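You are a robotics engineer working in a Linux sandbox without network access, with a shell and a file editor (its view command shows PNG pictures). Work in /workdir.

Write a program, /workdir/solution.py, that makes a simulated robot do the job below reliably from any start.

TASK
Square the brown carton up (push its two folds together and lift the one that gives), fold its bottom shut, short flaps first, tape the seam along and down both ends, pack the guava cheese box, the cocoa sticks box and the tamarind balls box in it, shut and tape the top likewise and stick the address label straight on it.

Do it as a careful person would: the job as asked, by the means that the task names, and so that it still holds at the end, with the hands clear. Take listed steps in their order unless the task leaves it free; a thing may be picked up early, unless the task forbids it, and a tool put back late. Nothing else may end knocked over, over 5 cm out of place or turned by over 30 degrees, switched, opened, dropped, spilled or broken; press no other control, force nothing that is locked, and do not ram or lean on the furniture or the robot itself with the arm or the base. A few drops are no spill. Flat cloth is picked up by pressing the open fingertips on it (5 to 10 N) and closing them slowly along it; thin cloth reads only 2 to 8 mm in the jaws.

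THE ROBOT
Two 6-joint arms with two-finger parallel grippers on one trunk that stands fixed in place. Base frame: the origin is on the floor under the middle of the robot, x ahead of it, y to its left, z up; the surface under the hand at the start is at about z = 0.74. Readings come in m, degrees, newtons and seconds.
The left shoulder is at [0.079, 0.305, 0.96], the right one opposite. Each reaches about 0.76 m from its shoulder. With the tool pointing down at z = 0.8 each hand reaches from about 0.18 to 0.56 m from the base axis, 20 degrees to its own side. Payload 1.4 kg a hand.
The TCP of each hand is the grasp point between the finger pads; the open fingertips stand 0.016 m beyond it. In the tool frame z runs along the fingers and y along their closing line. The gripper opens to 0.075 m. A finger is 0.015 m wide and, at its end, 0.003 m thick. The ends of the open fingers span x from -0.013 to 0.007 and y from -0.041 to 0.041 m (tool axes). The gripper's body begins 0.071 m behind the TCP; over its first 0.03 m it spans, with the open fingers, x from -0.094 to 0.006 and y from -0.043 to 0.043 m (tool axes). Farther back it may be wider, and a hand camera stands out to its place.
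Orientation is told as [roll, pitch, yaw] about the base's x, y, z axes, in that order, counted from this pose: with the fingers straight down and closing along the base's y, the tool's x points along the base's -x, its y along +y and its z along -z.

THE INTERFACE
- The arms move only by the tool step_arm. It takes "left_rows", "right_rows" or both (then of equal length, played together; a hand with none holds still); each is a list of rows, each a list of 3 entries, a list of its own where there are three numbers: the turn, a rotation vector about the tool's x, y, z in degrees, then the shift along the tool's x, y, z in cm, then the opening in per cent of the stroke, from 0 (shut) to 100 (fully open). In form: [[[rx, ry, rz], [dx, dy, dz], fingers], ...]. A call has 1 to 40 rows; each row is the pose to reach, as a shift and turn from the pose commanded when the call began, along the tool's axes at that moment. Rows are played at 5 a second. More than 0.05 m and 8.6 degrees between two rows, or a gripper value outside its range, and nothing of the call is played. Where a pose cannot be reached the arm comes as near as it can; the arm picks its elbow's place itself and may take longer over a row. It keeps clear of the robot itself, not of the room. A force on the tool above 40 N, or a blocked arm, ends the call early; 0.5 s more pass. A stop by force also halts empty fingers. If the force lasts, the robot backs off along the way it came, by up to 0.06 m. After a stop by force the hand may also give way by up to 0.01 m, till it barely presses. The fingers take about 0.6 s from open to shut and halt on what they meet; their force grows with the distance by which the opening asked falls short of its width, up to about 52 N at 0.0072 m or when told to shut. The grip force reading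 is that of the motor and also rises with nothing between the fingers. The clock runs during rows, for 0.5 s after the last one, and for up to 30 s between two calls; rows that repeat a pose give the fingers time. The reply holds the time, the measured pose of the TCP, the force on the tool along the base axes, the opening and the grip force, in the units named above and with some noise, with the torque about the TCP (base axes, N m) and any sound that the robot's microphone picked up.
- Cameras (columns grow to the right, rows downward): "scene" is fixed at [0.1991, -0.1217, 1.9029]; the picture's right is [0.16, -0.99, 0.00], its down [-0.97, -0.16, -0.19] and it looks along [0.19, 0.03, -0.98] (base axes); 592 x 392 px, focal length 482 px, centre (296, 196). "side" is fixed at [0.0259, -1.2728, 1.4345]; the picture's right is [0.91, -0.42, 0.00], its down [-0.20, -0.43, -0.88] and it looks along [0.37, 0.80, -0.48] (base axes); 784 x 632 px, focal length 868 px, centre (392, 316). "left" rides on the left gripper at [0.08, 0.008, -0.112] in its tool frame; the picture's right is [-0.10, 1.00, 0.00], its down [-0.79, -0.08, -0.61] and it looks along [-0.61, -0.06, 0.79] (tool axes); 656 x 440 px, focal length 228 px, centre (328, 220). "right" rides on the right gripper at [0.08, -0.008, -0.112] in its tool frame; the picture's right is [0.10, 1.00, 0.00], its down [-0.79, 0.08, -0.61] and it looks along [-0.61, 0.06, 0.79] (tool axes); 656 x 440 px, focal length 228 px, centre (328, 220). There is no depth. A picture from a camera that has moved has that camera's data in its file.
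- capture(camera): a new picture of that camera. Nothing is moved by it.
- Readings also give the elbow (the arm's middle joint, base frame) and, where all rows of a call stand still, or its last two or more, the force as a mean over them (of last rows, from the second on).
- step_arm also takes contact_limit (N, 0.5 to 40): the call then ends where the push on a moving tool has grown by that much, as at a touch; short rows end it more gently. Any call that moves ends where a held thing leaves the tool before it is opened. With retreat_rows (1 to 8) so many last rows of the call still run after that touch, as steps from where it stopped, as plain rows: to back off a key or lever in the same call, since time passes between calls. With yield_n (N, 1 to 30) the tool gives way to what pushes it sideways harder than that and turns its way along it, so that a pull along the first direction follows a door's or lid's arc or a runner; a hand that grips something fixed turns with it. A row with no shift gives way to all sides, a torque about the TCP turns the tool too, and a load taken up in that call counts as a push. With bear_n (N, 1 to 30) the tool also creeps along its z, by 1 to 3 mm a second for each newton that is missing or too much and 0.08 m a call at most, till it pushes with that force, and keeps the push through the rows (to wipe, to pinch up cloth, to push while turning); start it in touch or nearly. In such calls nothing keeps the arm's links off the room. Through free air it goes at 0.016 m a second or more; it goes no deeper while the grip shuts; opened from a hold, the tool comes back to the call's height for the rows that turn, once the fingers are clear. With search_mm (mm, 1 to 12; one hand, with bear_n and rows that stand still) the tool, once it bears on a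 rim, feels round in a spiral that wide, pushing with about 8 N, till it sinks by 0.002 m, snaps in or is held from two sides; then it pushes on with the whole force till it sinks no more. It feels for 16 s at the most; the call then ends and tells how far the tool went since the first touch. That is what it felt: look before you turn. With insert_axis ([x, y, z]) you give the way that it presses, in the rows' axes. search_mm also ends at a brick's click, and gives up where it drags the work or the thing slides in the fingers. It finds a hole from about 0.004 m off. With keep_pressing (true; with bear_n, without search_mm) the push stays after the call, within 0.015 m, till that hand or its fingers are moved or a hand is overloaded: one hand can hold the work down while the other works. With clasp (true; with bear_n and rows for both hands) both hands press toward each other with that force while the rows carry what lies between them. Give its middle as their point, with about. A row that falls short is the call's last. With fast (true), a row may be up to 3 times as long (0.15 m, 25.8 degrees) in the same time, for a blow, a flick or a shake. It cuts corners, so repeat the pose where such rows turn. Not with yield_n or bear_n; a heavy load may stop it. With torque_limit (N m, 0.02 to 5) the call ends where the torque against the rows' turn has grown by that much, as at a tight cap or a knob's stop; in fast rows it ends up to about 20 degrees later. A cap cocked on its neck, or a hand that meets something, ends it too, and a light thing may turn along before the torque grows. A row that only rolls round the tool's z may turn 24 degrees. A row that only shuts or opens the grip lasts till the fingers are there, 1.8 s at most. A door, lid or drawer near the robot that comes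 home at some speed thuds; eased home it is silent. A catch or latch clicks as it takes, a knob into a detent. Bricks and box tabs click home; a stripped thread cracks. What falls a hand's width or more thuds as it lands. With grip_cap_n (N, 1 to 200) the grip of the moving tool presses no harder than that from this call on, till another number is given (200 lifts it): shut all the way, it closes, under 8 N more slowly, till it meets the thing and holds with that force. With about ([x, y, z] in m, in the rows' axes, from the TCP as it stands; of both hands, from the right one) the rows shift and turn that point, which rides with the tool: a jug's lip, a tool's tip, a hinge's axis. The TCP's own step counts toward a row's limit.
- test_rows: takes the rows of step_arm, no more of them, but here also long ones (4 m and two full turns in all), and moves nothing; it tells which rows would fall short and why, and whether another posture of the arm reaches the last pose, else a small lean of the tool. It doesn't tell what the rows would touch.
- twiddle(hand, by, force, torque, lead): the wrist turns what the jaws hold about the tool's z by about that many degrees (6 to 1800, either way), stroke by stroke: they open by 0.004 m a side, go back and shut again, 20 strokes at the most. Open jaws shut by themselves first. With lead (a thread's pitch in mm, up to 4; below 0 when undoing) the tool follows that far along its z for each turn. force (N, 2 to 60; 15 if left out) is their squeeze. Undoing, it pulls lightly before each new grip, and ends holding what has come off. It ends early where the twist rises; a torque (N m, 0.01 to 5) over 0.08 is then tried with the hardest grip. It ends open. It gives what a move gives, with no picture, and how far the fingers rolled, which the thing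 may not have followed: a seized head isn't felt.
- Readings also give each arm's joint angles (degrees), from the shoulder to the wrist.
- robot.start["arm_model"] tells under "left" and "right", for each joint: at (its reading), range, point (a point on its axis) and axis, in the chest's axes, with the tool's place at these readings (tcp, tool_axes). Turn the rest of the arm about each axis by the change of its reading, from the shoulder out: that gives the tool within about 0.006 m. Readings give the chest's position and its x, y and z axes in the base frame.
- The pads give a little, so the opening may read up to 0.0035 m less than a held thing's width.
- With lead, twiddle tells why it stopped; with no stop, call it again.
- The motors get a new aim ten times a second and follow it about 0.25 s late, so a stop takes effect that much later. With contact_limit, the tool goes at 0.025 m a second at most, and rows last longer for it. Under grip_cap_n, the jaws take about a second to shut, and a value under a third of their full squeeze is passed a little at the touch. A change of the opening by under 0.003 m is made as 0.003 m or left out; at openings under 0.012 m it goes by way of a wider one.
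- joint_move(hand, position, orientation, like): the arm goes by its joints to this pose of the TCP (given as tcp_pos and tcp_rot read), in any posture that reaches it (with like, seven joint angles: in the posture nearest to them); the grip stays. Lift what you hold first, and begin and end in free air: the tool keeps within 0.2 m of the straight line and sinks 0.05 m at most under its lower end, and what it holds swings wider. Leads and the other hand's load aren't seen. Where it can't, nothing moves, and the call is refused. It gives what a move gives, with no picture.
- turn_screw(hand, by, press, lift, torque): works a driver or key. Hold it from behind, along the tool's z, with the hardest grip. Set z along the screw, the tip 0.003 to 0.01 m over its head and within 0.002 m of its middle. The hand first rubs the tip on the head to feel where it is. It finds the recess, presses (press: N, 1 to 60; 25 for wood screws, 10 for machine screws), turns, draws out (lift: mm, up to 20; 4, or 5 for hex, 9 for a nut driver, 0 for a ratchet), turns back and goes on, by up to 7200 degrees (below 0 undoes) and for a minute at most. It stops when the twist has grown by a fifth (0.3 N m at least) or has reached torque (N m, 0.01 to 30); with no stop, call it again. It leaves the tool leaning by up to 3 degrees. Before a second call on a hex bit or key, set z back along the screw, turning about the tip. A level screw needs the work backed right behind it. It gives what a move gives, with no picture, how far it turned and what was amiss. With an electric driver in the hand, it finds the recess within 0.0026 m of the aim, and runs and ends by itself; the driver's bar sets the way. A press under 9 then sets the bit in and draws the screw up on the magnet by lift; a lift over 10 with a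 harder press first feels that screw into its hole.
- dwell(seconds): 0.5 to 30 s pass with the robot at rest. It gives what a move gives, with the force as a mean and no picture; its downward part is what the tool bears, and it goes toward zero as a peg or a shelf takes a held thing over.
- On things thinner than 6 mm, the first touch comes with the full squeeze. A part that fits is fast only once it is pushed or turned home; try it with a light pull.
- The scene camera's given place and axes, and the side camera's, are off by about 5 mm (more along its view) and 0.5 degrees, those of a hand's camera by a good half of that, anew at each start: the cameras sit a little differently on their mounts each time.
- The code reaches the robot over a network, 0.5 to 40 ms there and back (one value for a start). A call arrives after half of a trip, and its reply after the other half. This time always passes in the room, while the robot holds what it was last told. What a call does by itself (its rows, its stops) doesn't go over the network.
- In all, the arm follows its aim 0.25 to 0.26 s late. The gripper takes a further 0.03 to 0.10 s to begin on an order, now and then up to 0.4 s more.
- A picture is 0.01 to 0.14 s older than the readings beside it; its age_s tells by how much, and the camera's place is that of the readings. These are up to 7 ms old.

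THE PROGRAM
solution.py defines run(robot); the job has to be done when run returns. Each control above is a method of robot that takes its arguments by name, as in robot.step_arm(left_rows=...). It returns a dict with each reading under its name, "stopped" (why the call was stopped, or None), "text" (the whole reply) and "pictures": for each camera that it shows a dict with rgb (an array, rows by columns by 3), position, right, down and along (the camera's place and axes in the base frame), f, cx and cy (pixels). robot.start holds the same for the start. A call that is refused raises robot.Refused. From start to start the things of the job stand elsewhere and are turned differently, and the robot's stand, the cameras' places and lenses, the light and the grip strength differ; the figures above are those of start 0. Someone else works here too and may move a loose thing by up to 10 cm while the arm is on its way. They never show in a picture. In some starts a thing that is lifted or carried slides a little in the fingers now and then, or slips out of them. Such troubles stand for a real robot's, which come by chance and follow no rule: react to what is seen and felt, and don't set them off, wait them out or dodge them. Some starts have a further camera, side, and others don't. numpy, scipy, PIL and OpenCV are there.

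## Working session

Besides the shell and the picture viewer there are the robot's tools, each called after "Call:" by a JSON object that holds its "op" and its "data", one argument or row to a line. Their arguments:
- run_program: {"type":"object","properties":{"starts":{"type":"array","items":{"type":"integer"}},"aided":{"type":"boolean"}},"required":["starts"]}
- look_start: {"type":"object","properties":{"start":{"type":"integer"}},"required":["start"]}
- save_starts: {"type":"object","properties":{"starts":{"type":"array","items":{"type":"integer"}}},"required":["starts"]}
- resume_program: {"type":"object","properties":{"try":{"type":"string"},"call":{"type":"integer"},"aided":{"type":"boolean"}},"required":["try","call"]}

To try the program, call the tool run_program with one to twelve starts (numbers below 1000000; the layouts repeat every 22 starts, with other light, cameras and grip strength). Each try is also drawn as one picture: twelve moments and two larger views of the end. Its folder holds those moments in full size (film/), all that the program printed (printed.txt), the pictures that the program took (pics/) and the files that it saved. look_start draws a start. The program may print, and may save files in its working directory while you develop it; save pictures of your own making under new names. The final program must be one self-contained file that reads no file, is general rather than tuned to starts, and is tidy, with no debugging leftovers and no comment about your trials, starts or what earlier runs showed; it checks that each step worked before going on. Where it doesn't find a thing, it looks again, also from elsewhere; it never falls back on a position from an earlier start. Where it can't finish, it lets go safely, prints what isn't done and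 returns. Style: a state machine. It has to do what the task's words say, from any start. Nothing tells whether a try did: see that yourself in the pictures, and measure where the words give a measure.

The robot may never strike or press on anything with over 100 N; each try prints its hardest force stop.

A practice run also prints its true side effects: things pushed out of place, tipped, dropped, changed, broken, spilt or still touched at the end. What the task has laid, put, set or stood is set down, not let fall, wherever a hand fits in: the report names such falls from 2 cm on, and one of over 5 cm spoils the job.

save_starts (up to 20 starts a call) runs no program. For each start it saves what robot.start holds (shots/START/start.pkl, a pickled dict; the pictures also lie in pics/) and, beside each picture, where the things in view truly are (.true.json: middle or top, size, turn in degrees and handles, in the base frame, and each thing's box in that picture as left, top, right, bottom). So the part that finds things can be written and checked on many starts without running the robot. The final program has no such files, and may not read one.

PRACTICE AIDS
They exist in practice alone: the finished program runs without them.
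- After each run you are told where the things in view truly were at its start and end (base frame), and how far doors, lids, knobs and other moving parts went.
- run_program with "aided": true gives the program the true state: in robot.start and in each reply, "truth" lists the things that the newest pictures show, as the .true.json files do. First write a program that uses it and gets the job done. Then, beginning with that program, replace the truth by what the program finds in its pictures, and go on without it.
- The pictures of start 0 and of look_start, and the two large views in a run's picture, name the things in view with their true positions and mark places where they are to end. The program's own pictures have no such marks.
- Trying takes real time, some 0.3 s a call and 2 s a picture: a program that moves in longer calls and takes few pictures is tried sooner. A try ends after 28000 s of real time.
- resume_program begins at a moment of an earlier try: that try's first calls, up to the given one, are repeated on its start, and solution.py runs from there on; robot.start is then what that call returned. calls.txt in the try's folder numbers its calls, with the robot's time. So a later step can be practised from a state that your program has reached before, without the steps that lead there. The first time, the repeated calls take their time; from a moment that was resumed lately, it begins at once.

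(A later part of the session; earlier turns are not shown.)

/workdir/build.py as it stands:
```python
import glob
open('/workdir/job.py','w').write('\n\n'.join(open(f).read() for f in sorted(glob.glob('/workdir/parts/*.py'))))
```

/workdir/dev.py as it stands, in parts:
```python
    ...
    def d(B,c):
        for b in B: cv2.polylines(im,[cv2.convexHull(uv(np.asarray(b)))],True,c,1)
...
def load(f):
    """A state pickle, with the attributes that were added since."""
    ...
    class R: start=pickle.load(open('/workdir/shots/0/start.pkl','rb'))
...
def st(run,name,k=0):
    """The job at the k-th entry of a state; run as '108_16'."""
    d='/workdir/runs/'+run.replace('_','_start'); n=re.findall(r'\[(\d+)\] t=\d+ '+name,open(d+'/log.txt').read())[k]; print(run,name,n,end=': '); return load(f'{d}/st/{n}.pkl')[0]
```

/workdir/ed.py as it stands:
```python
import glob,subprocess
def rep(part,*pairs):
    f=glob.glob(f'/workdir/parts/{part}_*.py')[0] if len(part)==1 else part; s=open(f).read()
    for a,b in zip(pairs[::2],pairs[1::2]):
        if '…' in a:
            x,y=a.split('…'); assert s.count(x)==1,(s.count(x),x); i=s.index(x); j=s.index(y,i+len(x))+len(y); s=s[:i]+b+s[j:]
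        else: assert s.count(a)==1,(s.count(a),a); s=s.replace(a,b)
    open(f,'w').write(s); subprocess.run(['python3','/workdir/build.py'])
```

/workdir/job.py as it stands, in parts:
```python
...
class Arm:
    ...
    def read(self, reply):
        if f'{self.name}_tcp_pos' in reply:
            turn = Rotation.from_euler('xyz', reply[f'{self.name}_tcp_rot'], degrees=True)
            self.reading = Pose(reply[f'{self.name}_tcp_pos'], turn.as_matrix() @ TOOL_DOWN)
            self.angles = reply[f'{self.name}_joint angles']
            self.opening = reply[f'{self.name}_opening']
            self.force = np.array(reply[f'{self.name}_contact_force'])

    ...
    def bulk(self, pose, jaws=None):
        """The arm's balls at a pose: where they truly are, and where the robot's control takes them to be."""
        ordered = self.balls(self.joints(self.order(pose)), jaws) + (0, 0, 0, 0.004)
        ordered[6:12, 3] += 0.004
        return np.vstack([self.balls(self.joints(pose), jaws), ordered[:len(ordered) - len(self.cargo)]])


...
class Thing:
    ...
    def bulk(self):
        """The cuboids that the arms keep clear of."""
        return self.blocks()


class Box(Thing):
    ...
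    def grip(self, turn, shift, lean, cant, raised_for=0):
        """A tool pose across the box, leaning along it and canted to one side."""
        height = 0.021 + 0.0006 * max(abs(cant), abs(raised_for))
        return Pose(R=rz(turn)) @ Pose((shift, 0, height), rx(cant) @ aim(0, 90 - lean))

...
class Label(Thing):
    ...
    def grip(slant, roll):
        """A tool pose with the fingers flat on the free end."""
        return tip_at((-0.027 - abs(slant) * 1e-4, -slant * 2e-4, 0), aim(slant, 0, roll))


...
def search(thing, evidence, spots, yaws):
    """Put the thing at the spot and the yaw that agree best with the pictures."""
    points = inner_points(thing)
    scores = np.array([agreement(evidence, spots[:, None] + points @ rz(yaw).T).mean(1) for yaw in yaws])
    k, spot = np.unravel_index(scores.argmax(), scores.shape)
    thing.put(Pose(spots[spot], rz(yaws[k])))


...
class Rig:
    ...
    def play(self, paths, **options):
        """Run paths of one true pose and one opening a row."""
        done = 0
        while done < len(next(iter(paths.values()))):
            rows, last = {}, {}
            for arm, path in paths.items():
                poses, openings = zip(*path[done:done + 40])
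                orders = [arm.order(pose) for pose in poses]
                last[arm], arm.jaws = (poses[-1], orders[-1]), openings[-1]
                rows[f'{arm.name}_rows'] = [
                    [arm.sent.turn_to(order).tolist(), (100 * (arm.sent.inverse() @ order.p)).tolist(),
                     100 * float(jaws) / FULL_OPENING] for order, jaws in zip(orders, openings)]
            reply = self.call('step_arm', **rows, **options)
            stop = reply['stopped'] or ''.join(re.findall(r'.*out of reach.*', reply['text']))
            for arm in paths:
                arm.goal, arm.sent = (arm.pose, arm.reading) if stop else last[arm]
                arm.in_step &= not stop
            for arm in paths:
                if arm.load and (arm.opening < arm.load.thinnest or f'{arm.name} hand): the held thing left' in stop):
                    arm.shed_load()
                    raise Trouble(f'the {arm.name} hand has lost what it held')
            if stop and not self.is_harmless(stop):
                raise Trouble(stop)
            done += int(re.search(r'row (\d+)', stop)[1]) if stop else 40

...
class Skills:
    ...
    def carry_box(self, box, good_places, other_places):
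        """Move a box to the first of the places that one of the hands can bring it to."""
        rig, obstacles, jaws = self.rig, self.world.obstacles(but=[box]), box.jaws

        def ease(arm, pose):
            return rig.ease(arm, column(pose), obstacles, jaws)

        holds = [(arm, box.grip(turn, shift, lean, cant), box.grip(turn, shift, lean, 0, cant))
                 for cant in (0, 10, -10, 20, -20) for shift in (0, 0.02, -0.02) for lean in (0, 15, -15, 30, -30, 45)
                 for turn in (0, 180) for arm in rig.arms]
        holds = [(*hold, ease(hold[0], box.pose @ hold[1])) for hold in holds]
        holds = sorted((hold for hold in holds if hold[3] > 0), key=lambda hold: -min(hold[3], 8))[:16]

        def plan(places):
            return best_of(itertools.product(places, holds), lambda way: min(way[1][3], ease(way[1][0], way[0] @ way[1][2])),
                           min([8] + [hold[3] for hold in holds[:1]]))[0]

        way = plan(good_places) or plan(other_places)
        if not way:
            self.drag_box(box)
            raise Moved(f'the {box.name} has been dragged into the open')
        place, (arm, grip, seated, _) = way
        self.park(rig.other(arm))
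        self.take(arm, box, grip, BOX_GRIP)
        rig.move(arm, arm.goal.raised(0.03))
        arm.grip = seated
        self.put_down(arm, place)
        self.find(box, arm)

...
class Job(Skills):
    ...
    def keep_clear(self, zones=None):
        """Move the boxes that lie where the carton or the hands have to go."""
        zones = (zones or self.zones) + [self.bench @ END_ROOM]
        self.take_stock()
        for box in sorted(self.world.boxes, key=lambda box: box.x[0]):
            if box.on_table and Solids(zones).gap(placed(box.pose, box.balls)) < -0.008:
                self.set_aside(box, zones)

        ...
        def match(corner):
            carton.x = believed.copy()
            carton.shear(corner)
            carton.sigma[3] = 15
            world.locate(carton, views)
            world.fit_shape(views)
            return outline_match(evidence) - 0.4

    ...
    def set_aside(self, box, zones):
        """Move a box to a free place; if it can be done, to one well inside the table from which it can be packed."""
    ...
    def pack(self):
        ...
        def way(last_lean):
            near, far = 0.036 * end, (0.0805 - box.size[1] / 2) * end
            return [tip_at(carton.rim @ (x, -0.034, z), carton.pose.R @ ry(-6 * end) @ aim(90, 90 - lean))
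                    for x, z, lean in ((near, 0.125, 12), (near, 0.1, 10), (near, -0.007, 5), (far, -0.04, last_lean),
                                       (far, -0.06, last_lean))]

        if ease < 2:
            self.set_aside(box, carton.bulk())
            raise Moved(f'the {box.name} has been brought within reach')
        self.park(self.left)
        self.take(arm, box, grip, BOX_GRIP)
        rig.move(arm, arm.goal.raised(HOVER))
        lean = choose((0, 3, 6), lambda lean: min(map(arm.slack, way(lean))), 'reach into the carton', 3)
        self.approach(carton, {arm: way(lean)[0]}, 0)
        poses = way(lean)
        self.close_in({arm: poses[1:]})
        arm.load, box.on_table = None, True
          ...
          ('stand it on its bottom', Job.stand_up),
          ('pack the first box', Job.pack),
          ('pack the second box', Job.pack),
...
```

View /workdir/tmp/a.png

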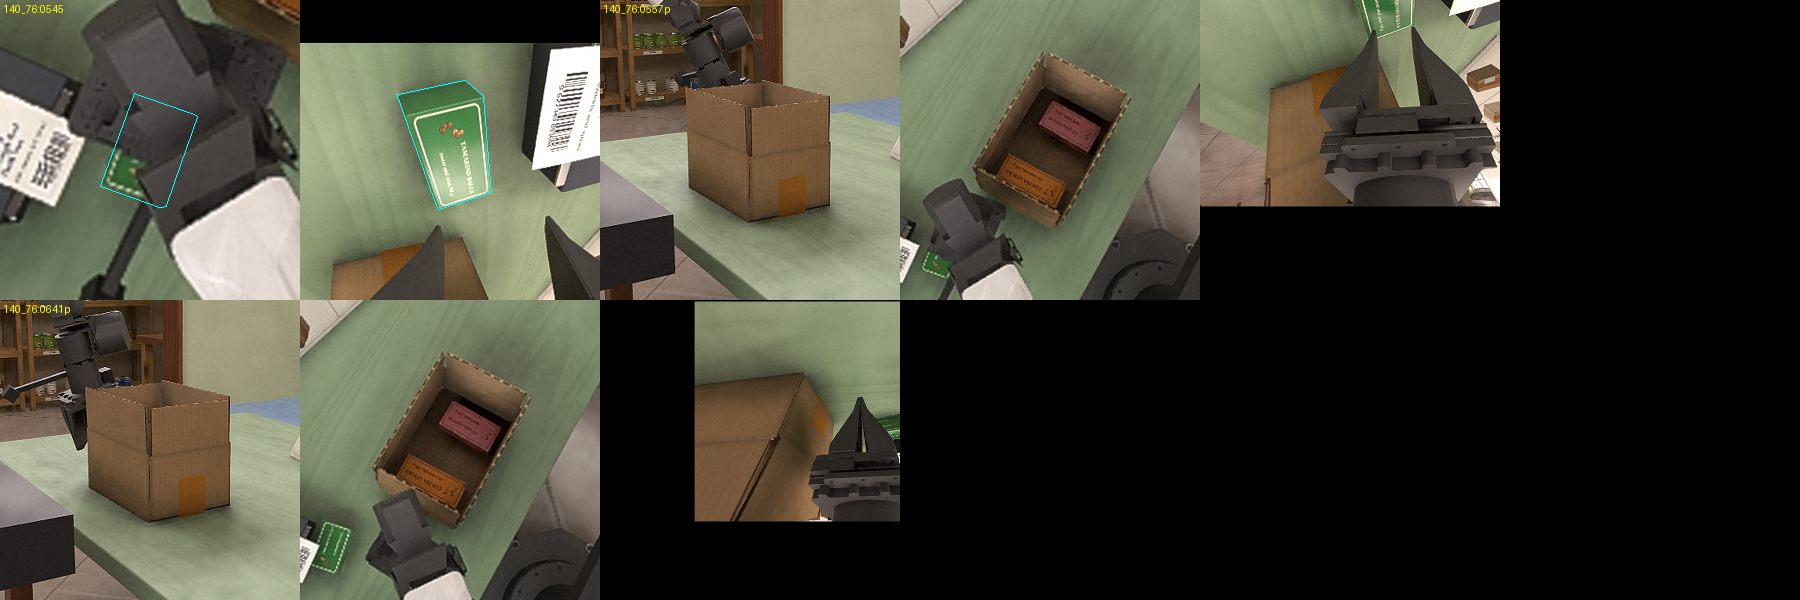

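```bash
cd /workdir; cat > _t.py <<'E'
from dev import *
import re,glob,sys
class Got(Exception): pass
def go(d):
    L=open(d+'/log.txt').read().split('\n')
    heads=[(i,int(re.match(r'\[(\d+)\]',l)[1]),l) for i,l in enumerate(L) if re.match(r'\[\d+\] t=',l)]
    for (i,n,l),(i2,_,_) in zip(heads,heads[1:]):
        body='\n'.join(L[i:i2])
        if 'pack the' in l and ('brought within' in body or 'set_aside' in body or 'dragged into' in body):
            j,k,n,truth=load(f'{d}/st/{n}.pkl')
            nm=re.search(r'\] (guava|cocoa|tamar)',body)[1]
            box=[b for b in j.world.boxes if b.name.startswith(nm)][0]
            def take(arm,thing,grip,force=200):
                print(d[5:],n,nm,arm.name,f'shift {grip.p[0]:.2f} cant {np.degrees(np.arcsin(grip.R[2,1])):.0f} lean {np.degrees(np.arcsin(grip.R[0,2])):.0f}','LOST' if 'lost what' in body else 'drag' if 'dragged into' in body else 'ok',flush=True); raise Got
            j.take=take; j.park=lambda *a:None
            def db(box): print(d[5:],n,nm,'drag'); raise Got
            j.drag_box=db
            try: j.set_aside(box,j.carton.bulk())
            except Got: pass
            except Exception as e: print(d,n,repr(e)[:80])
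import multiprocessing as mp
mp.Pool(2).map(go,sorted(glob.glob('runs/139_*')+glob.glob('runs/140_*')),1)
E
OMP_NUM_THREADS=1 timeout 560 python3 _t.py | sort
```

```text
139_start44 481 guava left shift 0.00 cant 0 lean 0 ok
139_start44 526 cocoa left shift 0.00 cant -10 lean 15 ok
139_start46 519 cocoa left shift 0.00 cant 0 lean 45 ok
139_start46 566 tamar left shift 0.00 cant 0 lean 0 ok
139_start47 427 tamar left shift 0.00 cant 0 lean 0 ok
139_start47 473 cocoa right shift 0.00 cant 0 lean 45 ok
139_start47 515 guava left shift 0.00 cant 0 lean 0 ok
139_start48 586 guava left shift 0.02 cant 0 lean 45 ok
139_start48 631 cocoa left shift -0.02 cant -20 lean 45 ok
139_start49 441 guava left shift 0.00 cant 0 lean 30 ok
139_start49 488 cocoa left shift 0.02 cant 0 lean 45 ok
139_start50 413 guava left shift 0.00 cant 0 lean 30 ok
139_start50 458 cocoa left shift 0.00 cant 0 lean 30 ok
139_start51 447 tamar left shift 0.00 cant 0 lean 0 ok
139_start51 494 cocoa left shift 0.00 cant 0 lean 30 ok
139_start53 439 cocoa left shift 0.00 cant 0 lean 30 ok
139_start53 484 guava left shift 0.00 cant 0 lean 30 LOST
139_start53 510 guava left shift 0.00 cant 0 lean 30 ok
139_start57 443 tamar left shift -0.02 cant 10 lean 15 ok
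139_start57 497 cocoa left shift 0.00 cant 0 lean 15 ok
139_start74 520 tamar left shift 0.00 cant 0 lean -15 ok
139_start74 566 guava left shift 0.00 cant 0 lean 15 ok
139_start74 613 cocoa left shift 0.00 cant 0 lean 0 ok
140_start66 501 guava left shift 0.00 cant 0 lean -30 LOST
140_start66 525 guava left shift 0.00 cant 0 lean -15 ok
140_start66 575 cocoa left shift 0.02 cant 10 lean -15 ok
140_start67 426 tamar drag
140_start67 438 tamar left shift 0.00 cant 0 lean -30 ok
140_start67 485 cocoa left shift 0.00 cant 0 lean 30 ok
140_start70 458 guava left shift 0.02 cant 0 lean 45 ok
140_start70 505 cocoa left shift -0.02 cant -20 lean 45 LOST
140_start76 445 guava left shift 0.00 cant 0 lean 0 ok
140_start76 491 cocoa left shift 0.00 cant 0 lean 0 ok
140_start76 538 tamar left shift 0.02 cant 20 lean 15 LOST
140_start76 563 tamar left shift 0.02 cant 20 lean 15 LOST
140_start76 591 tamar left shift 0.02 cant 20 lean 15 LOST
140_start76 618 tamar left shift 0.02 cant 20 lean 15 LOST
140_start77 492 cocoa left shift 0.00 cant 0 lean 15 ok
140_start77 539 tamar left shift 0.00 cant 0 lean 30 ok
140_start80 501 cocoa left shift 0.00 cant 0 lean 0 ok
140_start81 451 tamar left shift 0.00 cant 0 lean 0 ok
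140_start81 497 guava left shift 0.00 cant 0 lean 0 ok
140_start81 544 cocoa left shift 0.00 cant 0 lean 0 ok
140_start81 579 cocoa right shift 0.00 cant 0 lean 30 ok
140_start84 607 cocoa left shift 0.00 cant 0 lean 30 ok
140_start85 479 guava right shift -0.02 cant -10 lean -15 ok
140_start85 521 cocoa left shift 0.02 cant 0 lean 45 ok
140_start86 439 cocoa right shift 0.00 cant 0 lean -30 ok
140_start86 482 guava left shift 0.00 cant 0 lean 30 ok
140_start86 529 tamar left shift 0.00 cant 0 lean 15 ok
```

```bash
cd /workdir; cat > _t.py <<'E'
from ed import rep
rep('g','for cant in (0, 10, -10, 20, -20)','for cant in (0, 10, -10)')
E
python3 _t.py; cat dry.py | sed -n 1,70p | cut -c1-260
```

```text
"""Kinematic dry run from a state pickle: python3 dry.py runs/X/st/N.pkl [first state] [stop]"""
import sys,traceback
from dev import *
def fake(j):
    rig=j.rig; worst={}
    def play(s,paths,**o):
        n=len(next(iter(paths.values()))); j.clock+=n/5+0.5; j.calls+=1
        where=next(f'{t.name}:{t.lineno}' for t in traceback.extract_stack()[::-1] if t.filename.endswith('job.py') and not hasattr(Rig,t.name) and t.name not in('close_in',))
        O=s.world.obstacles([j.carton],TABLE-0.005); C=Solids(j.carton.bulk())
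        def note(k,v,lim):
            if v<lim: worst[where,k]=min(round(v,1),worst.get((where,k),99))
        for i in range(n):
            B={}
            for a in s.arms:
                if a in paths:
                    P,a.jaws=paths[a][i]; o_=a.order(P)
                    note(a.name+' step',min(50-1e3*norm(o_.p-a.sent.p),8.6-norm(a.sent.turn_to(o_))),0); a.goal=P; a.sent=o_; a.reading=a.order(P.moved(0))
                    q=a.joints(o_); note(a.name+' slack',min((q-a.LOW).min(),(a.HIGH-q).min()),1); r=1e3*s.room(a,a.joints(P),O)
                    if r<-1.5 and not where.startswith('take'): b=a.balls(a.joints(P)); k=O.gaps(b[3:]).argmin()+3; note(f'{a.name[0]} ball{k} '+min([(Solids(t.bulk()).gap(b[k:k+1]),t.name[:5]) for t in s.world.things[1:]+[s.world.label] if t.on_table]+[(0.001
                B[a]=a.balls(a.joints(a.goal))
            note('arms',1e3*ball_gap(*B.values()),2)
        if where.startswith('roll'): s.heard.append('rip')
        if where.startswith('cut') and (a.goal@a.grip.inverse()).R[2,0]<-0.77: s.heard.append('snap')
        for a in paths: a.opening=a.jaws or j.fake_opening(a,where)
    Arm.pose=property(lambda a:a.goal.moved(0)); Rig.play=play; Rig.get_in_step=lambda s,a:None; Rig.look=lambda s,o:None; Job.peek=lambda *a,**k:None; job.log=lambda *a:None
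    Skills.find=lambda s,t,*a:[]; World.locate_label=World.locate=lambda *a:True; Job.measure_corner=lambda s:[s.face(a,s.carton.base.p+0.07*UP) for a in rig.arms]
    Seat.measure=Skills.seems_moved=Skills.take_stock=Rig.call=lambda *a,**k:None; World.shows_packed=lambda *a:True; World.see_label=staticmethod(lambda e,v:e.moved(0)); Job.measure_long_flaps=lambda s:(s.look_over(),s.carton.upper[1::2])[1]
    Skills.find=lambda s,t,*a:setattr(t,'handled',False) or []
    j.fake_opening=lambda a,where:0.02 if a.load is j.gun else 0.045 if where.startswith('take') or a.load else 0.002
    j.clock=j.calls=0; j.notes=[]; ch=Skills.plan_haul
    def cho(*a):
        r=ch(*a)
        if r[0] and len(a[3])>24: pl,l,h=r[0]; d=(h.start@h.pinch.pose).R[:,2]; j.notes.append(f"<{h.arm.name[0]} ti{h.tilt} dip{-np.degrees(np.arcsin(d[2])):.0f} e{h.ease:.0f},{r[1]:.0f} t{nearest(pl.yaw-j.bench.yaw,0,360):.0f} b{1e2*norm(pl.p-j.bench.p):.0f}
        return r
    if os.environ.get('HAUL'): Skills.plan_haul=cho
    for n in('slide_gun','carry_box','push_into_reach','drag_box','pack'):
        def wrap(n=n,f=getattr(Job,n)): setattr(Job,n,lambda s,*a:(j.notes.append({'carry_box':'b','drag_carton':'D'*(len(a)>1),'pack':'p'}.get(n,n)),f(s,*a))[1])
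        wrap()
    sg=Job.slide_gun
    def sg1(s,*a):
        P=s.gun.pose; sg(s,*a); j.notes.append(f'{1e2*norm(P.p-s.gun.pose.p):.0f}cm,{P.turn_to(s.gun.pose)[2]:.0f}')
    Job.slide_gun=sg1; c0=job.choose
    def c1(o,e,what,*a):
        r=c0(o,e,what,*a)
        if what=='take the label': j.notes.append(str(r).replace(' ',''))
        return r
    job.choose=c1
    return worst
def go(f,first=None,stop=None,verbose=True):
    j,name,n,T=load(f); worst=fake(j); names=[s[0] for s in STATES]; out=[]
    for name,fn,*args in STATES[names.index(first or name):]:
        if name==stop: break
        if os.environ.get('SKIP') and 3<=names.index(name)<names.index('pack the first box'): s=Carton.made_up(j.bench,None); j.carton.x,j.carton.bed=s.x,None; continue
        t=time.time(); c=j.clock
        try:
            for _ in range(6):
                try: fn(j,*args); break
                except Moved as e: pass
            else: raise Trouble('endless')
        except Exception as e: out.append(f'  TROUBLE {name}: {e} {[(t.name,t.lineno) for t in traceback.extract_tb(e.__traceback__)[1:-1]]}'); break
        if verbose or time.time()-t>45: out.append(f'  {name}: cpu {time.time()-t:.0f} sim {j.clock-c:.0f}')
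    print(f[-6:-4],*[f'{p.p[0]:.2f},{p.p[1]:.2f},{p.yaw:.0f}' for p in(j.bench,j.squaring_place) if p],f'{j.clock:.0f}s',*filter(None,j.notes),*out,*[f'  {k} {v}' for k,v in worst.items()],sep='\n' if verbose else ' ')
    return j
if __name__=='__main__':
    fs=[a for a in sys.argv[1:] if a.endswith('.pkl')]
    for f in fs: go(f,*[a for a in sys.argv[1:] if a not in fs],verbose=len(fs)==1)
```

```bash
cd /workdir; cat > _t.py <<'E'
import dry,sys,multiprocessing as mp
def g(f): 
    dry.go(f,None,'fold the top shut',False)
if __name__=='__main__':
    mp.Pool(2,maxtasksperchild=1).map(g,['runs/140_start76/st/538.pkl','runs/140_start70/st/505.pkl','runs/139_start48/st/631.pkl'],1)
E
time OMP_NUM_THREADS=1 timeout 560 python3 _t.py | cut -c1-300; ./M 140_76:373 140_84:p 140_86:p
```

```text
05 0.43,-0.11,-90 0.43,-0.16,-101 58s b
38 0.43,-0.11,-90 0.43,-0.13,-97 55s b
31 0.43,-0.11,-90 0.42,-0.16,-105 59s b
real	0m6.898s
user	0m10.090s
sys	0m0.080s
```

View /workdir/tmp/a.png

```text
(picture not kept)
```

```bash
cd /workdir; S=84 N=999 W=190 X="shape|swing" ./G 140 | grep -A8 TROUBLE;  S=86 N=999 W=190 X="shape|swing" ./G 140 | grep -B10 -A8 TROUBLE; S=86 N=999 W=190 I="tape " ./G 140
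```

```text
 TROUBLE: the right hand missed the flap ['lay_on_end:2135', 'tumble:2093', 'carry:2070', 'pinch:1365']
 [488] peek trouble [.44 -.108 .861] -91.0 w90.0 b 90 90 90 90 top 0 -5 2 _ l err [6 4 3] F [-3 11 22] r err [5 -4 -4] F [-1 -8 1]
While trying to lay the carton on its end: the right hand missed the flap.
[496] t=740 lay the carton on its end
 [501] brown .82 [.422 -.075] -99.0 | [.425 -.082 .861] -99.0 w90.0 b 90 90 90 90 top _ -1 1 _
 again: the brown carton has moved
[501] t=774 lay the carton on its end
 [505] brown .74 [.419 -.075] -99.2 | [.425 -.082 .861] -99.0 w90.0 b 90 90 90 90 top _ -1 1 _
 [539] brown .58 [.427 -.128] 154.1 | [.429 -.137 .849] 133.0 w90.0 b 90 90 90 90 top 1 -1 11 1
[275] t=444 tape the bottom
 [278] tape .77 [.49 -.541] 34.3 | [.485 -.543 35]
 [292] brown .90 [.428 -.117] -85.9 | [.422 -.12 .861] -86.0 w88.7 b 88 51 87 42 top 0 _ -0 _
 [309] roll [0 -1 0] 3 of 2 seat -2 -5.1
 [330] roll [0 -1 2] 9 of 8 seat -1 -4.0
 [356] roll [0 -1 1] 15 of 14 seat -0 -4.0
 [371] roll [-0 4 1] 18 of 17 seat -1 -3.6
 [376] heard: snap
[376] t=574 put the tape gun down
 [378] stopped in row 1 (right hand): the held thing left the tool; the commanded pose is now the measured one
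 TROUBLE: the right hand has lost what it held ['put_gun_down:2282', 'put_down:1424', 'close_in:1337', 'stepwise:71', 'move_together:1073', 'play:1053']
 [382] peek trouble None -86.0 w_ b _ _ 90 _ top _ _ -0 _ l err [-3 -1 -3] F [-1 -1 -2] r err [1 -0 1] F [0 -2 -0]
While trying to put the tape gun down: the right hand has lost what it held.
[387] t=591 put the tape gun down
[387] t=591 lay the carton on its end
 [392] brown .70 [.428 -.116] -87.1 | [.424 -.119 .861] -86.0 w89.2 b 90 90 90 90 top 0 -1 -0 _
 [419] brown .89 [.39 -.125] 153.3 | [.384 -.127 .849] 153.0 w89.2 b _ 90 90 90 top 1 -1 11 1
[419] t=666 stand it on its bottom
 [425] brown .93 [.389 -.123] 153.5 | [.384 -.127 .849] 153.0 w89.2 b 90 90 90 90 top 1 -1 11 1
== runs/140_start86
[258] t=422 tape the bottom
 [262] tape .65 [.51 -.541] 10.2 | [.504 -.546 10]
 [275] tape .58 [.491 -.538] 35.3 | [.485 -.543 35]
 again: the tape gun has been slid aside
[275] t=444 tape the bottom
 [278] tape .77 [.49 -.541] 34.3 | [.485 -.543 35]
[376] t=574 put the tape gun down
While trying to put the tape gun down: the right hand has lost what it held.
[387] t=591 put the tape gun down
[628] t=961 tape the top
 [632] tape .84 [.496 -.555] 38.3 | [.49 -.559 38]
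 again: the tape gun has moved
[632] t=970 tape the top
 [635] tape .77 [.495 -.556] 38.1 | [.49 -.559 38]
[733] t=1092 put the tape gun back
 [741] tape .76 [.498 -.556] 37.6 | [.493 -.558 38]
 [744] tape .57 [.499 -.554] 37.8 | [.493 -.558 38]
 [757] tape .60 [.511 -.545] 9.4 | [.504 -.549 8]
 again: the tape gun has been slid back
[757] t=1127 put the tape gun back
```

```bash
cd /workdir; cat parts/a_geometry.py parts/b_arm.py
```

```text
"""Make up a brown carton, pack three boxes in it, tape it shut and label it.

The job is a state machine (class Job). Things are found by fitting their outlines to the
pictures; the same fit calibrates the arms and the cameras. Lengths are in metres, angles in
degrees and forces in newtons.
"""
import collections
import copy
import functools
import heapq
import itertools
import math
import re

import cv2
import numpy as np
from scipy import ndimage
from scipy.spatial.transform import Rotation

TABLE = 0.74
UP = np.array([0.0, 0.0, 1.0])
TIP = np.array([0.0, 0.0, 0.016])
TOOL_DOWN = np.diag([-1.0, 1.0, -1.0])
RANDOM = np.random.default_rng(0)


class Trouble(Exception):
    """A step did not work; it may be tried again."""


class Moved(Trouble):
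    """A thing is not where a step was planned for; the step has to be planned anew."""


# ------------------------------------------------------------------------------ geometry

def cos_sin(angle):
    return math.cos(math.radians(angle)), math.sin(math.radians(angle))


def rx(angle):
    c, s = cos_sin(angle)
    return np.array([[1, 0, 0], [0, c, -s], [0, s, c]])


def ry(angle):
    c, s = cos_sin(angle)
    return np.array([[c, 0, s], [0, 1, 0], [-s, 0, c]])


def rz(angle):
    c, s = cos_sin(angle)
    return np.array([[c, -s, 0], [s, c, 0], [0, 0, 1]])


def norm(vectors):
    return np.linalg.norm(vectors, axis=-1)


def unit(vectors):
    return np.asarray(vectors) / norm(vectors)[..., None]


def heading(vector):
    return math.degrees(math.atan2(vector[1], vector[0]))


def nearest(angle, wanted, period=180):
    """The angle, changed by whole periods to lie nearest to the wanted one."""
    return (angle - wanted + period / 2) % period - period / 2 + wanted


def aim(azimuth, dip, roll=0):
    """Tool axes that point along an azimuth and dip below level; unrolled, the camera is below."""
    return rz(azimuth) @ ry(90 + dip) @ rz(roll)


class Pose:
    """A place and three axes. As a tool's aim it also carries the wrench to exert there."""

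    def __init__(self, p=(0, 0, 0), R=np.eye(3), wrench=np.zeros(6)):
        self.p, self.R, self.wrench = np.asarray(p, float), R, wrench

    def __matmul__(self, other):
        if isinstance(other, Pose):
            return Pose(self.p + self.R @ other.p, self.R @ other.R)
        return np.asarray(other, float) @ self.R.T + self.p

    @property
    def yaw(self):
        return heading(self.R[:, 0])

    def inverse(self):
        return Pose(-self.R.T @ self.p, self.R.T)

    def moved(self, shift):
        return Pose(self.p + shift, self.R)

    def raised(self, height):
        return self.moved(height * UP)

    def backed(self, distance):
        return self.moved(-distance * self.R[:, 2])

    def turned(self, R):
        return Pose(self.p, self.R @ R)

    def pressing(self, force, at=TIP):
        return Pose(self.p, self.R, np.r_[force, np.cross(self.R @ at, force)])

    def turn_to(self, other):
        return Rotation.from_matrix(self.R.T @ other.R).as_rotvec(degrees=True)

    def is_near(self, other, distance, angle):
        return norm(other.p - self.p) <= distance and norm(self.turn_to(other)) <= angle

    def toward(self, other, share):
        return Pose(self.p + (other.p - self.p) * share,
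                    self.R @ rotation(self.turn_to(other) * share),
                    self.wrench + (other.wrench - self.wrench) * share)


def rotation(vector):
    return cv2.Rodrigues(np.radians(vector))[0]


def tip_at(point, R, tip=TIP):
    """The tool pose with these axes that puts the fingertips on a point."""
    return Pose(point - R @ tip, R)


CUBE = np.array(list(itertools.product((0.0, 1.0), repeat=3)))


def block(low, high):
    """The eight corners of a cuboid."""
    return low + CUBE * np.subtract(high, low)


def disc(middle, radius, low, high):
    """Cuboids that make up an upright cylinder."""
    slat = block((-radius, -radius / 5, low), (radius, radius / 5, high))
    return np.array([Pose(middle, rz(22.5 * k)) @ slat for k in range(8)])


def beads(first, last, radius, count):
    """A row of balls, each as x, y, z and radius."""
    return np.c_[np.linspace(first, last, count), np.full(count, radius)]


def lattice(low, high, step=0.025):
    """Points that fill a cuboid, as balls of no size."""
    axes = [np.linspace(a, b, math.ceil((b - a) / step) + 1) for a, b in zip(low, high)]
    return np.array(list(itertools.product(*axes, [0])))


def placed(pose, balls):
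    return np.c_[pose @ balls[:, :3], balls[:, 3]]


def ball_gap(some, others):
    return (norm(some[:, None, :3] - others[:, :3]) - some[:, None, 3] - others[:, 3]).min()


class Solids:
    """Cuboids to keep clear of."""

    def __init__(self, blocks):
        blocks = np.asarray(blocks)
        edges = blocks[:, [4, 2, 1]] - blocks[:, :1]
        self.axes, self.half = unit(edges), norm(edges) / 2
        self.origin = np.einsum('bij,bj->bi', self.axes, blocks.mean(1))

    def gaps(self, balls):
        local = (balls[:, :3] @ self.axes.reshape(-1, 3).T).reshape(len(balls), -1, 3)
        beyond = np.abs(local - self.origin) - self.half
        distance = norm(np.maximum(beyond, 0)) + np.minimum(beyond.max(2), 0)
        return distance.min(1) - balls[:, 3]

    def gap(self, balls):
        return self.gaps(balls).min()
# ------------------------------------------------------------------------------ the arms

FULL_OPENING = 0.075
FINGER = np.vstack([[(0, .002, .012, .004), (-.002, .003, 0, .007), (-.004, .005, -.016, .009),
                     (-.024, .005, -.018, .008)],
                    beads((-.006, .011, -.036), (-.04, .011, -.038), .012, 3),
                    beads((-.005, .014, -.056), (-.084, .014, -.058), .012, 4)])
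PALM = np.vstack([beads((-.008, y, -.08), (-.08, y, -.08), .014, 4) for y in (-.03, 0, .03)]
                 + [beads((-.044, 0, -.11), (-.044, 0, -.175), .033, 3), [(-.08, 0, -.1, .018)]])
CAMERA = np.array([0.08, 0.0, -0.112])
STALK = np.vstack([beads((0, 0, -.126), (.06, 0, -.123), .009, 5), [(.088, 0, -.122, .021)]])


class Arm:
    """One arm: its kinematics, its calibration and its last readings.

    Joints are yaw, shoulder, elbow, wrist pitch, wrist swing and roll. The calibration x holds
    the six joints' offsets, the shift and the tilt of the arm's foot, and the shift and the turn
    of the camera on its mount.
    """

    UPPER, FORE, WRIST, HAND, OFFSET, BEND = 0.264, 0.2522, 0.074, 0.1663, 0.0439, 13.76
    LOW = np.array([-148.0, -88, 24, -88, -88, -118])
    HIGH = np.array([148.0, 118, 175, 88, 88, 118])
    SERVO_GIVE = np.array([0.2, 0.2, 0.2, 4.2, 4.2, 4.2])
    GEAR_GIVE = np.array([0.04, 0.04, 0.04, 0.4, 0.4, 0.4])
    GEAR_PLAY = np.array([0, 0, 0, 0.12, 0.12, 0.12])
    LINK_WEIGHTS = np.array([13.7, 9.8, 4.4, 3.9, 5.9])

    def __init__(self, name):
        self.name = name
        self.side = 1 if name == 'left' else -1
        self.base = np.array([0.06, 0.3 * self.side, 0.96])
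        self.x = np.zeros(17)
        self.sigma = np.array([0.4, 0.4, 0.4, 0.8, 1.2, 3.0] + [0.003] * 3 + [0.3, 0.8]
                              + [0.003, 0.003, 0.006] + [0.3] * 3)
        self.trim = np.zeros(6)
        self.jaws = FULL_OPENING
        self.load = self.grip = None
        self.reading = self.angles = self.opening = self.force = None
        self.goal = self.sent = None
        self.in_step = False

    def read(self, reply):
        if f'{self.name}_tcp_pos' in reply:
            turn = Rotation.from_euler('xyz', reply[f'{self.name}_tcp_rot'], degrees=True)
            self.reading = Pose(reply[f'{self.name}_tcp_pos'], turn.as_matrix() @ TOOL_DOWN)
            self.angles = reply[f'{self.name}_joint angles']
            self.opening = reply[f'{self.name}_opening']
            self.force = np.array(reply[f'{self.name}_contact_force'])

    @property
    def cargo(self):
        """The bulk of the thing held, as balls in the tool's frame."""
        return placed(self.grip.inverse(), self.load.balls) if self.load else np.zeros((0, 4))

    def shed_load(self):
        """Note that the thing held is on the table, as near as is known under the hand."""
        self.load.put(self.pose @ self.grip.inverse())
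        self.load.on_table, self.load = True, None

    def bearing(self, point):
        return heading(point - self.base)

    def upright(self, point):
        """The fingertips on a point of the table, and the tool as upright as the reach allows."""
        dip = np.interp(norm((point - self.base)[:2]), (0.16, 0.26, 0.43, 0.56), (112, 92, 92, 67))
        return tip_at(point, aim(self.bearing(point), dip))

    def joints(self, pose):
        wrist = pose @ (-self.OFFSET, 0, -self.HAND) - self.base
        yaw = heading(wrist)
        R = rz(-yaw) @ pose.R
        pitch = nearest(heading((R[2, 2], R[0, 2])), 120, 360)
        swing = math.degrees(math.asin(np.clip(R[1, 2], -1, 1)))
        roll = heading((ry(pitch) @ rx(-swing)).T @ R[:, 0])
        c, s = cos_sin(pitch)
        out, up = math.hypot(*wrist[:2]) - 0.02 - self.WRIST * s, wrist[2] - self.WRIST * c
        stretch = (out ** 2 + up ** 2 - self.UPPER ** 2 - self.FORE ** 2) / (2 * self.UPPER * self.FORE)
        bend = math.degrees(math.acos(np.clip(stretch, -1, 1)))
        c, s = cos_sin(bend)
        shoulder = heading((up, out)) - heading((self.UPPER + self.FORE * c, self.FORE * s))
        elbow = bend + self.BEND
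        return np.array([yaw, shoulder, elbow, pitch - shoulder - elbow, swing, roll])

    def slack(self, pose):
        """By how many degrees the pose stays within the joints' ranges; those of a straight elbow count less."""
        q = self.joints(pose) - self.x[:6]
        return min(((q - self.LOW) * (1, 1, 0.4, 1, 1, 1)).min(), (self.HIGH - q).min())

    def chain(self, q):
        """The places of shoulder, elbow and both wrist joints, the wrist's axes and the tool."""
        plane = rz(q[0])
        wrist_axes = plane @ ry(q[1] + q[2] + q[3])
        shoulder = self.base + 0.02 * plane[:, 0]
        elbow = shoulder + self.UPPER * plane @ ry(q[1])[:, 2]
        wrist = elbow + self.FORE * plane @ ry(q[1] + q[2] - self.BEND)[:, 2]
        knuckle = wrist + self.WRIST * wrist_axes[:, 2]
        R = wrist_axes @ rx(-q[4]) @ rz(q[5])
        tool = Pose(knuckle + R @ (self.OFFSET, 0, self.HAND), R)
        return shoulder, elbow, wrist, knuckle, wrist_axes, tool

    def tool(self, q):
        return self.chain(q)[-1]

    def torques(self, q, wrench):
        """The joint torques that bear the links, and those that bear the cargo and the wrench."""
        shoulder, elbow, wrist, knuckle, wrist_axes, tool = self.chain(q)
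        axes = np.array([UP] + [wrist_axes[:, 1]] * 3 + [-wrist_axes[:, 0], tool.R[:, 2]])
        pivots = np.array([self.base, shoulder, elbow, wrist, knuckle, knuckle])
        middles = np.array([(shoulder + elbow) / 2, (elbow + wrist) / 2, (wrist + knuckle) / 2,
                            knuckle + 0.02 * axes[5], knuckle + 0.08 * axes[5]])
        rise = np.cross(axes[:, None], middles - pivots[:, None])[..., 2]
        loads = np.cross(axes, tool.p - pivots) @ wrench[:3] + axes @ wrench[3:]
        if self.load:
            loads += self.load.weight * np.cross(axes, tool @ self.cargo[:, :3].mean(0) - pivots)[:, 2]
        return np.triu(rise, -1) @ self.LINK_WEIGHTS, loads

    def misreading(self, q, wrench):
        """True joint angles less read ones."""
        torque = sum(self.torques(q, wrench))
        return self.x[:6] - self.GEAR_GIVE * torque - self.GEAR_PLAY * np.tanh(torque / 0.05)

    @property
    def footing(self):
        """What takes a pose of the arm as drawn to that of the arm as mounted."""
        return Pose(self.base + self.x[6:9], rx(self.x[9]) @ ry(self.x[10])) @ Pose(-self.base)

    def order(self, pose):
        """The pose to command so that the tool truly comes to this one and exerts its wrench."""
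        q = self.joints(self.footing.inverse() @ pose)
        give = self.SERVO_GIVE * self.torques(q, pose.wrench)[1]
        return self.tool(q - self.misreading(q, pose.wrench) + give + self.trim)

    @property
    def pose(self):
        """Where the tool truly is."""
        q = self.joints(self.reading)
        return self.footing @ self.tool(q + self.misreading(q, self.goal.wrench))

    @property
    def lag(self):
        """By how much the fingertips fall short of their goal."""
        return self.goal @ TIP - self.pose @ TIP

    def balls(self, q, jaws=None):
        """The arm's bulk: upper arm (6 balls), forearm (6), wrist (4), hand, camera and cargo."""
        shoulder, elbow, wrist, knuckle, wrist_axes, tool = self.chain(q)
        finger = FINGER + (0, (self.jaws if jaws is None else jaws) / 2, 0, 0)
        hand = np.vstack([PALM, finger, finger * (1, -1, 1, 1), STALK, self.cargo])
        hump = elbow - 0.06 * rz(q[0]) @ ry(q[1] + q[2])[:, 0]
        motor = -wrist_axes[:, 0]
        return np.vstack([beads(shoulder, elbow, 0.045, 6),
                          beads(hump, (5 * wrist + hump) / 6, 0.053, 6),
                          beads(wrist, (wrist + knuckle) / 2, 0.04, 2),
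                          beads(knuckle + 0.045 * motor, knuckle + 0.072 * motor, 0.035, 2),
                          placed(tool, hand)])

    def bulk(self, pose, jaws=None):
        """The arm's balls at a pose: where they truly are, and where the robot's control takes them to be."""
        ordered = self.balls(self.joints(self.order(pose)), jaws) + (0, 0, 0, 0.004)
        ordered[6:12, 3] += 0.004
        return np.vstack([self.balls(self.joints(pose), jaws), ordered[:len(ordered) - len(self.cargo)]])
```

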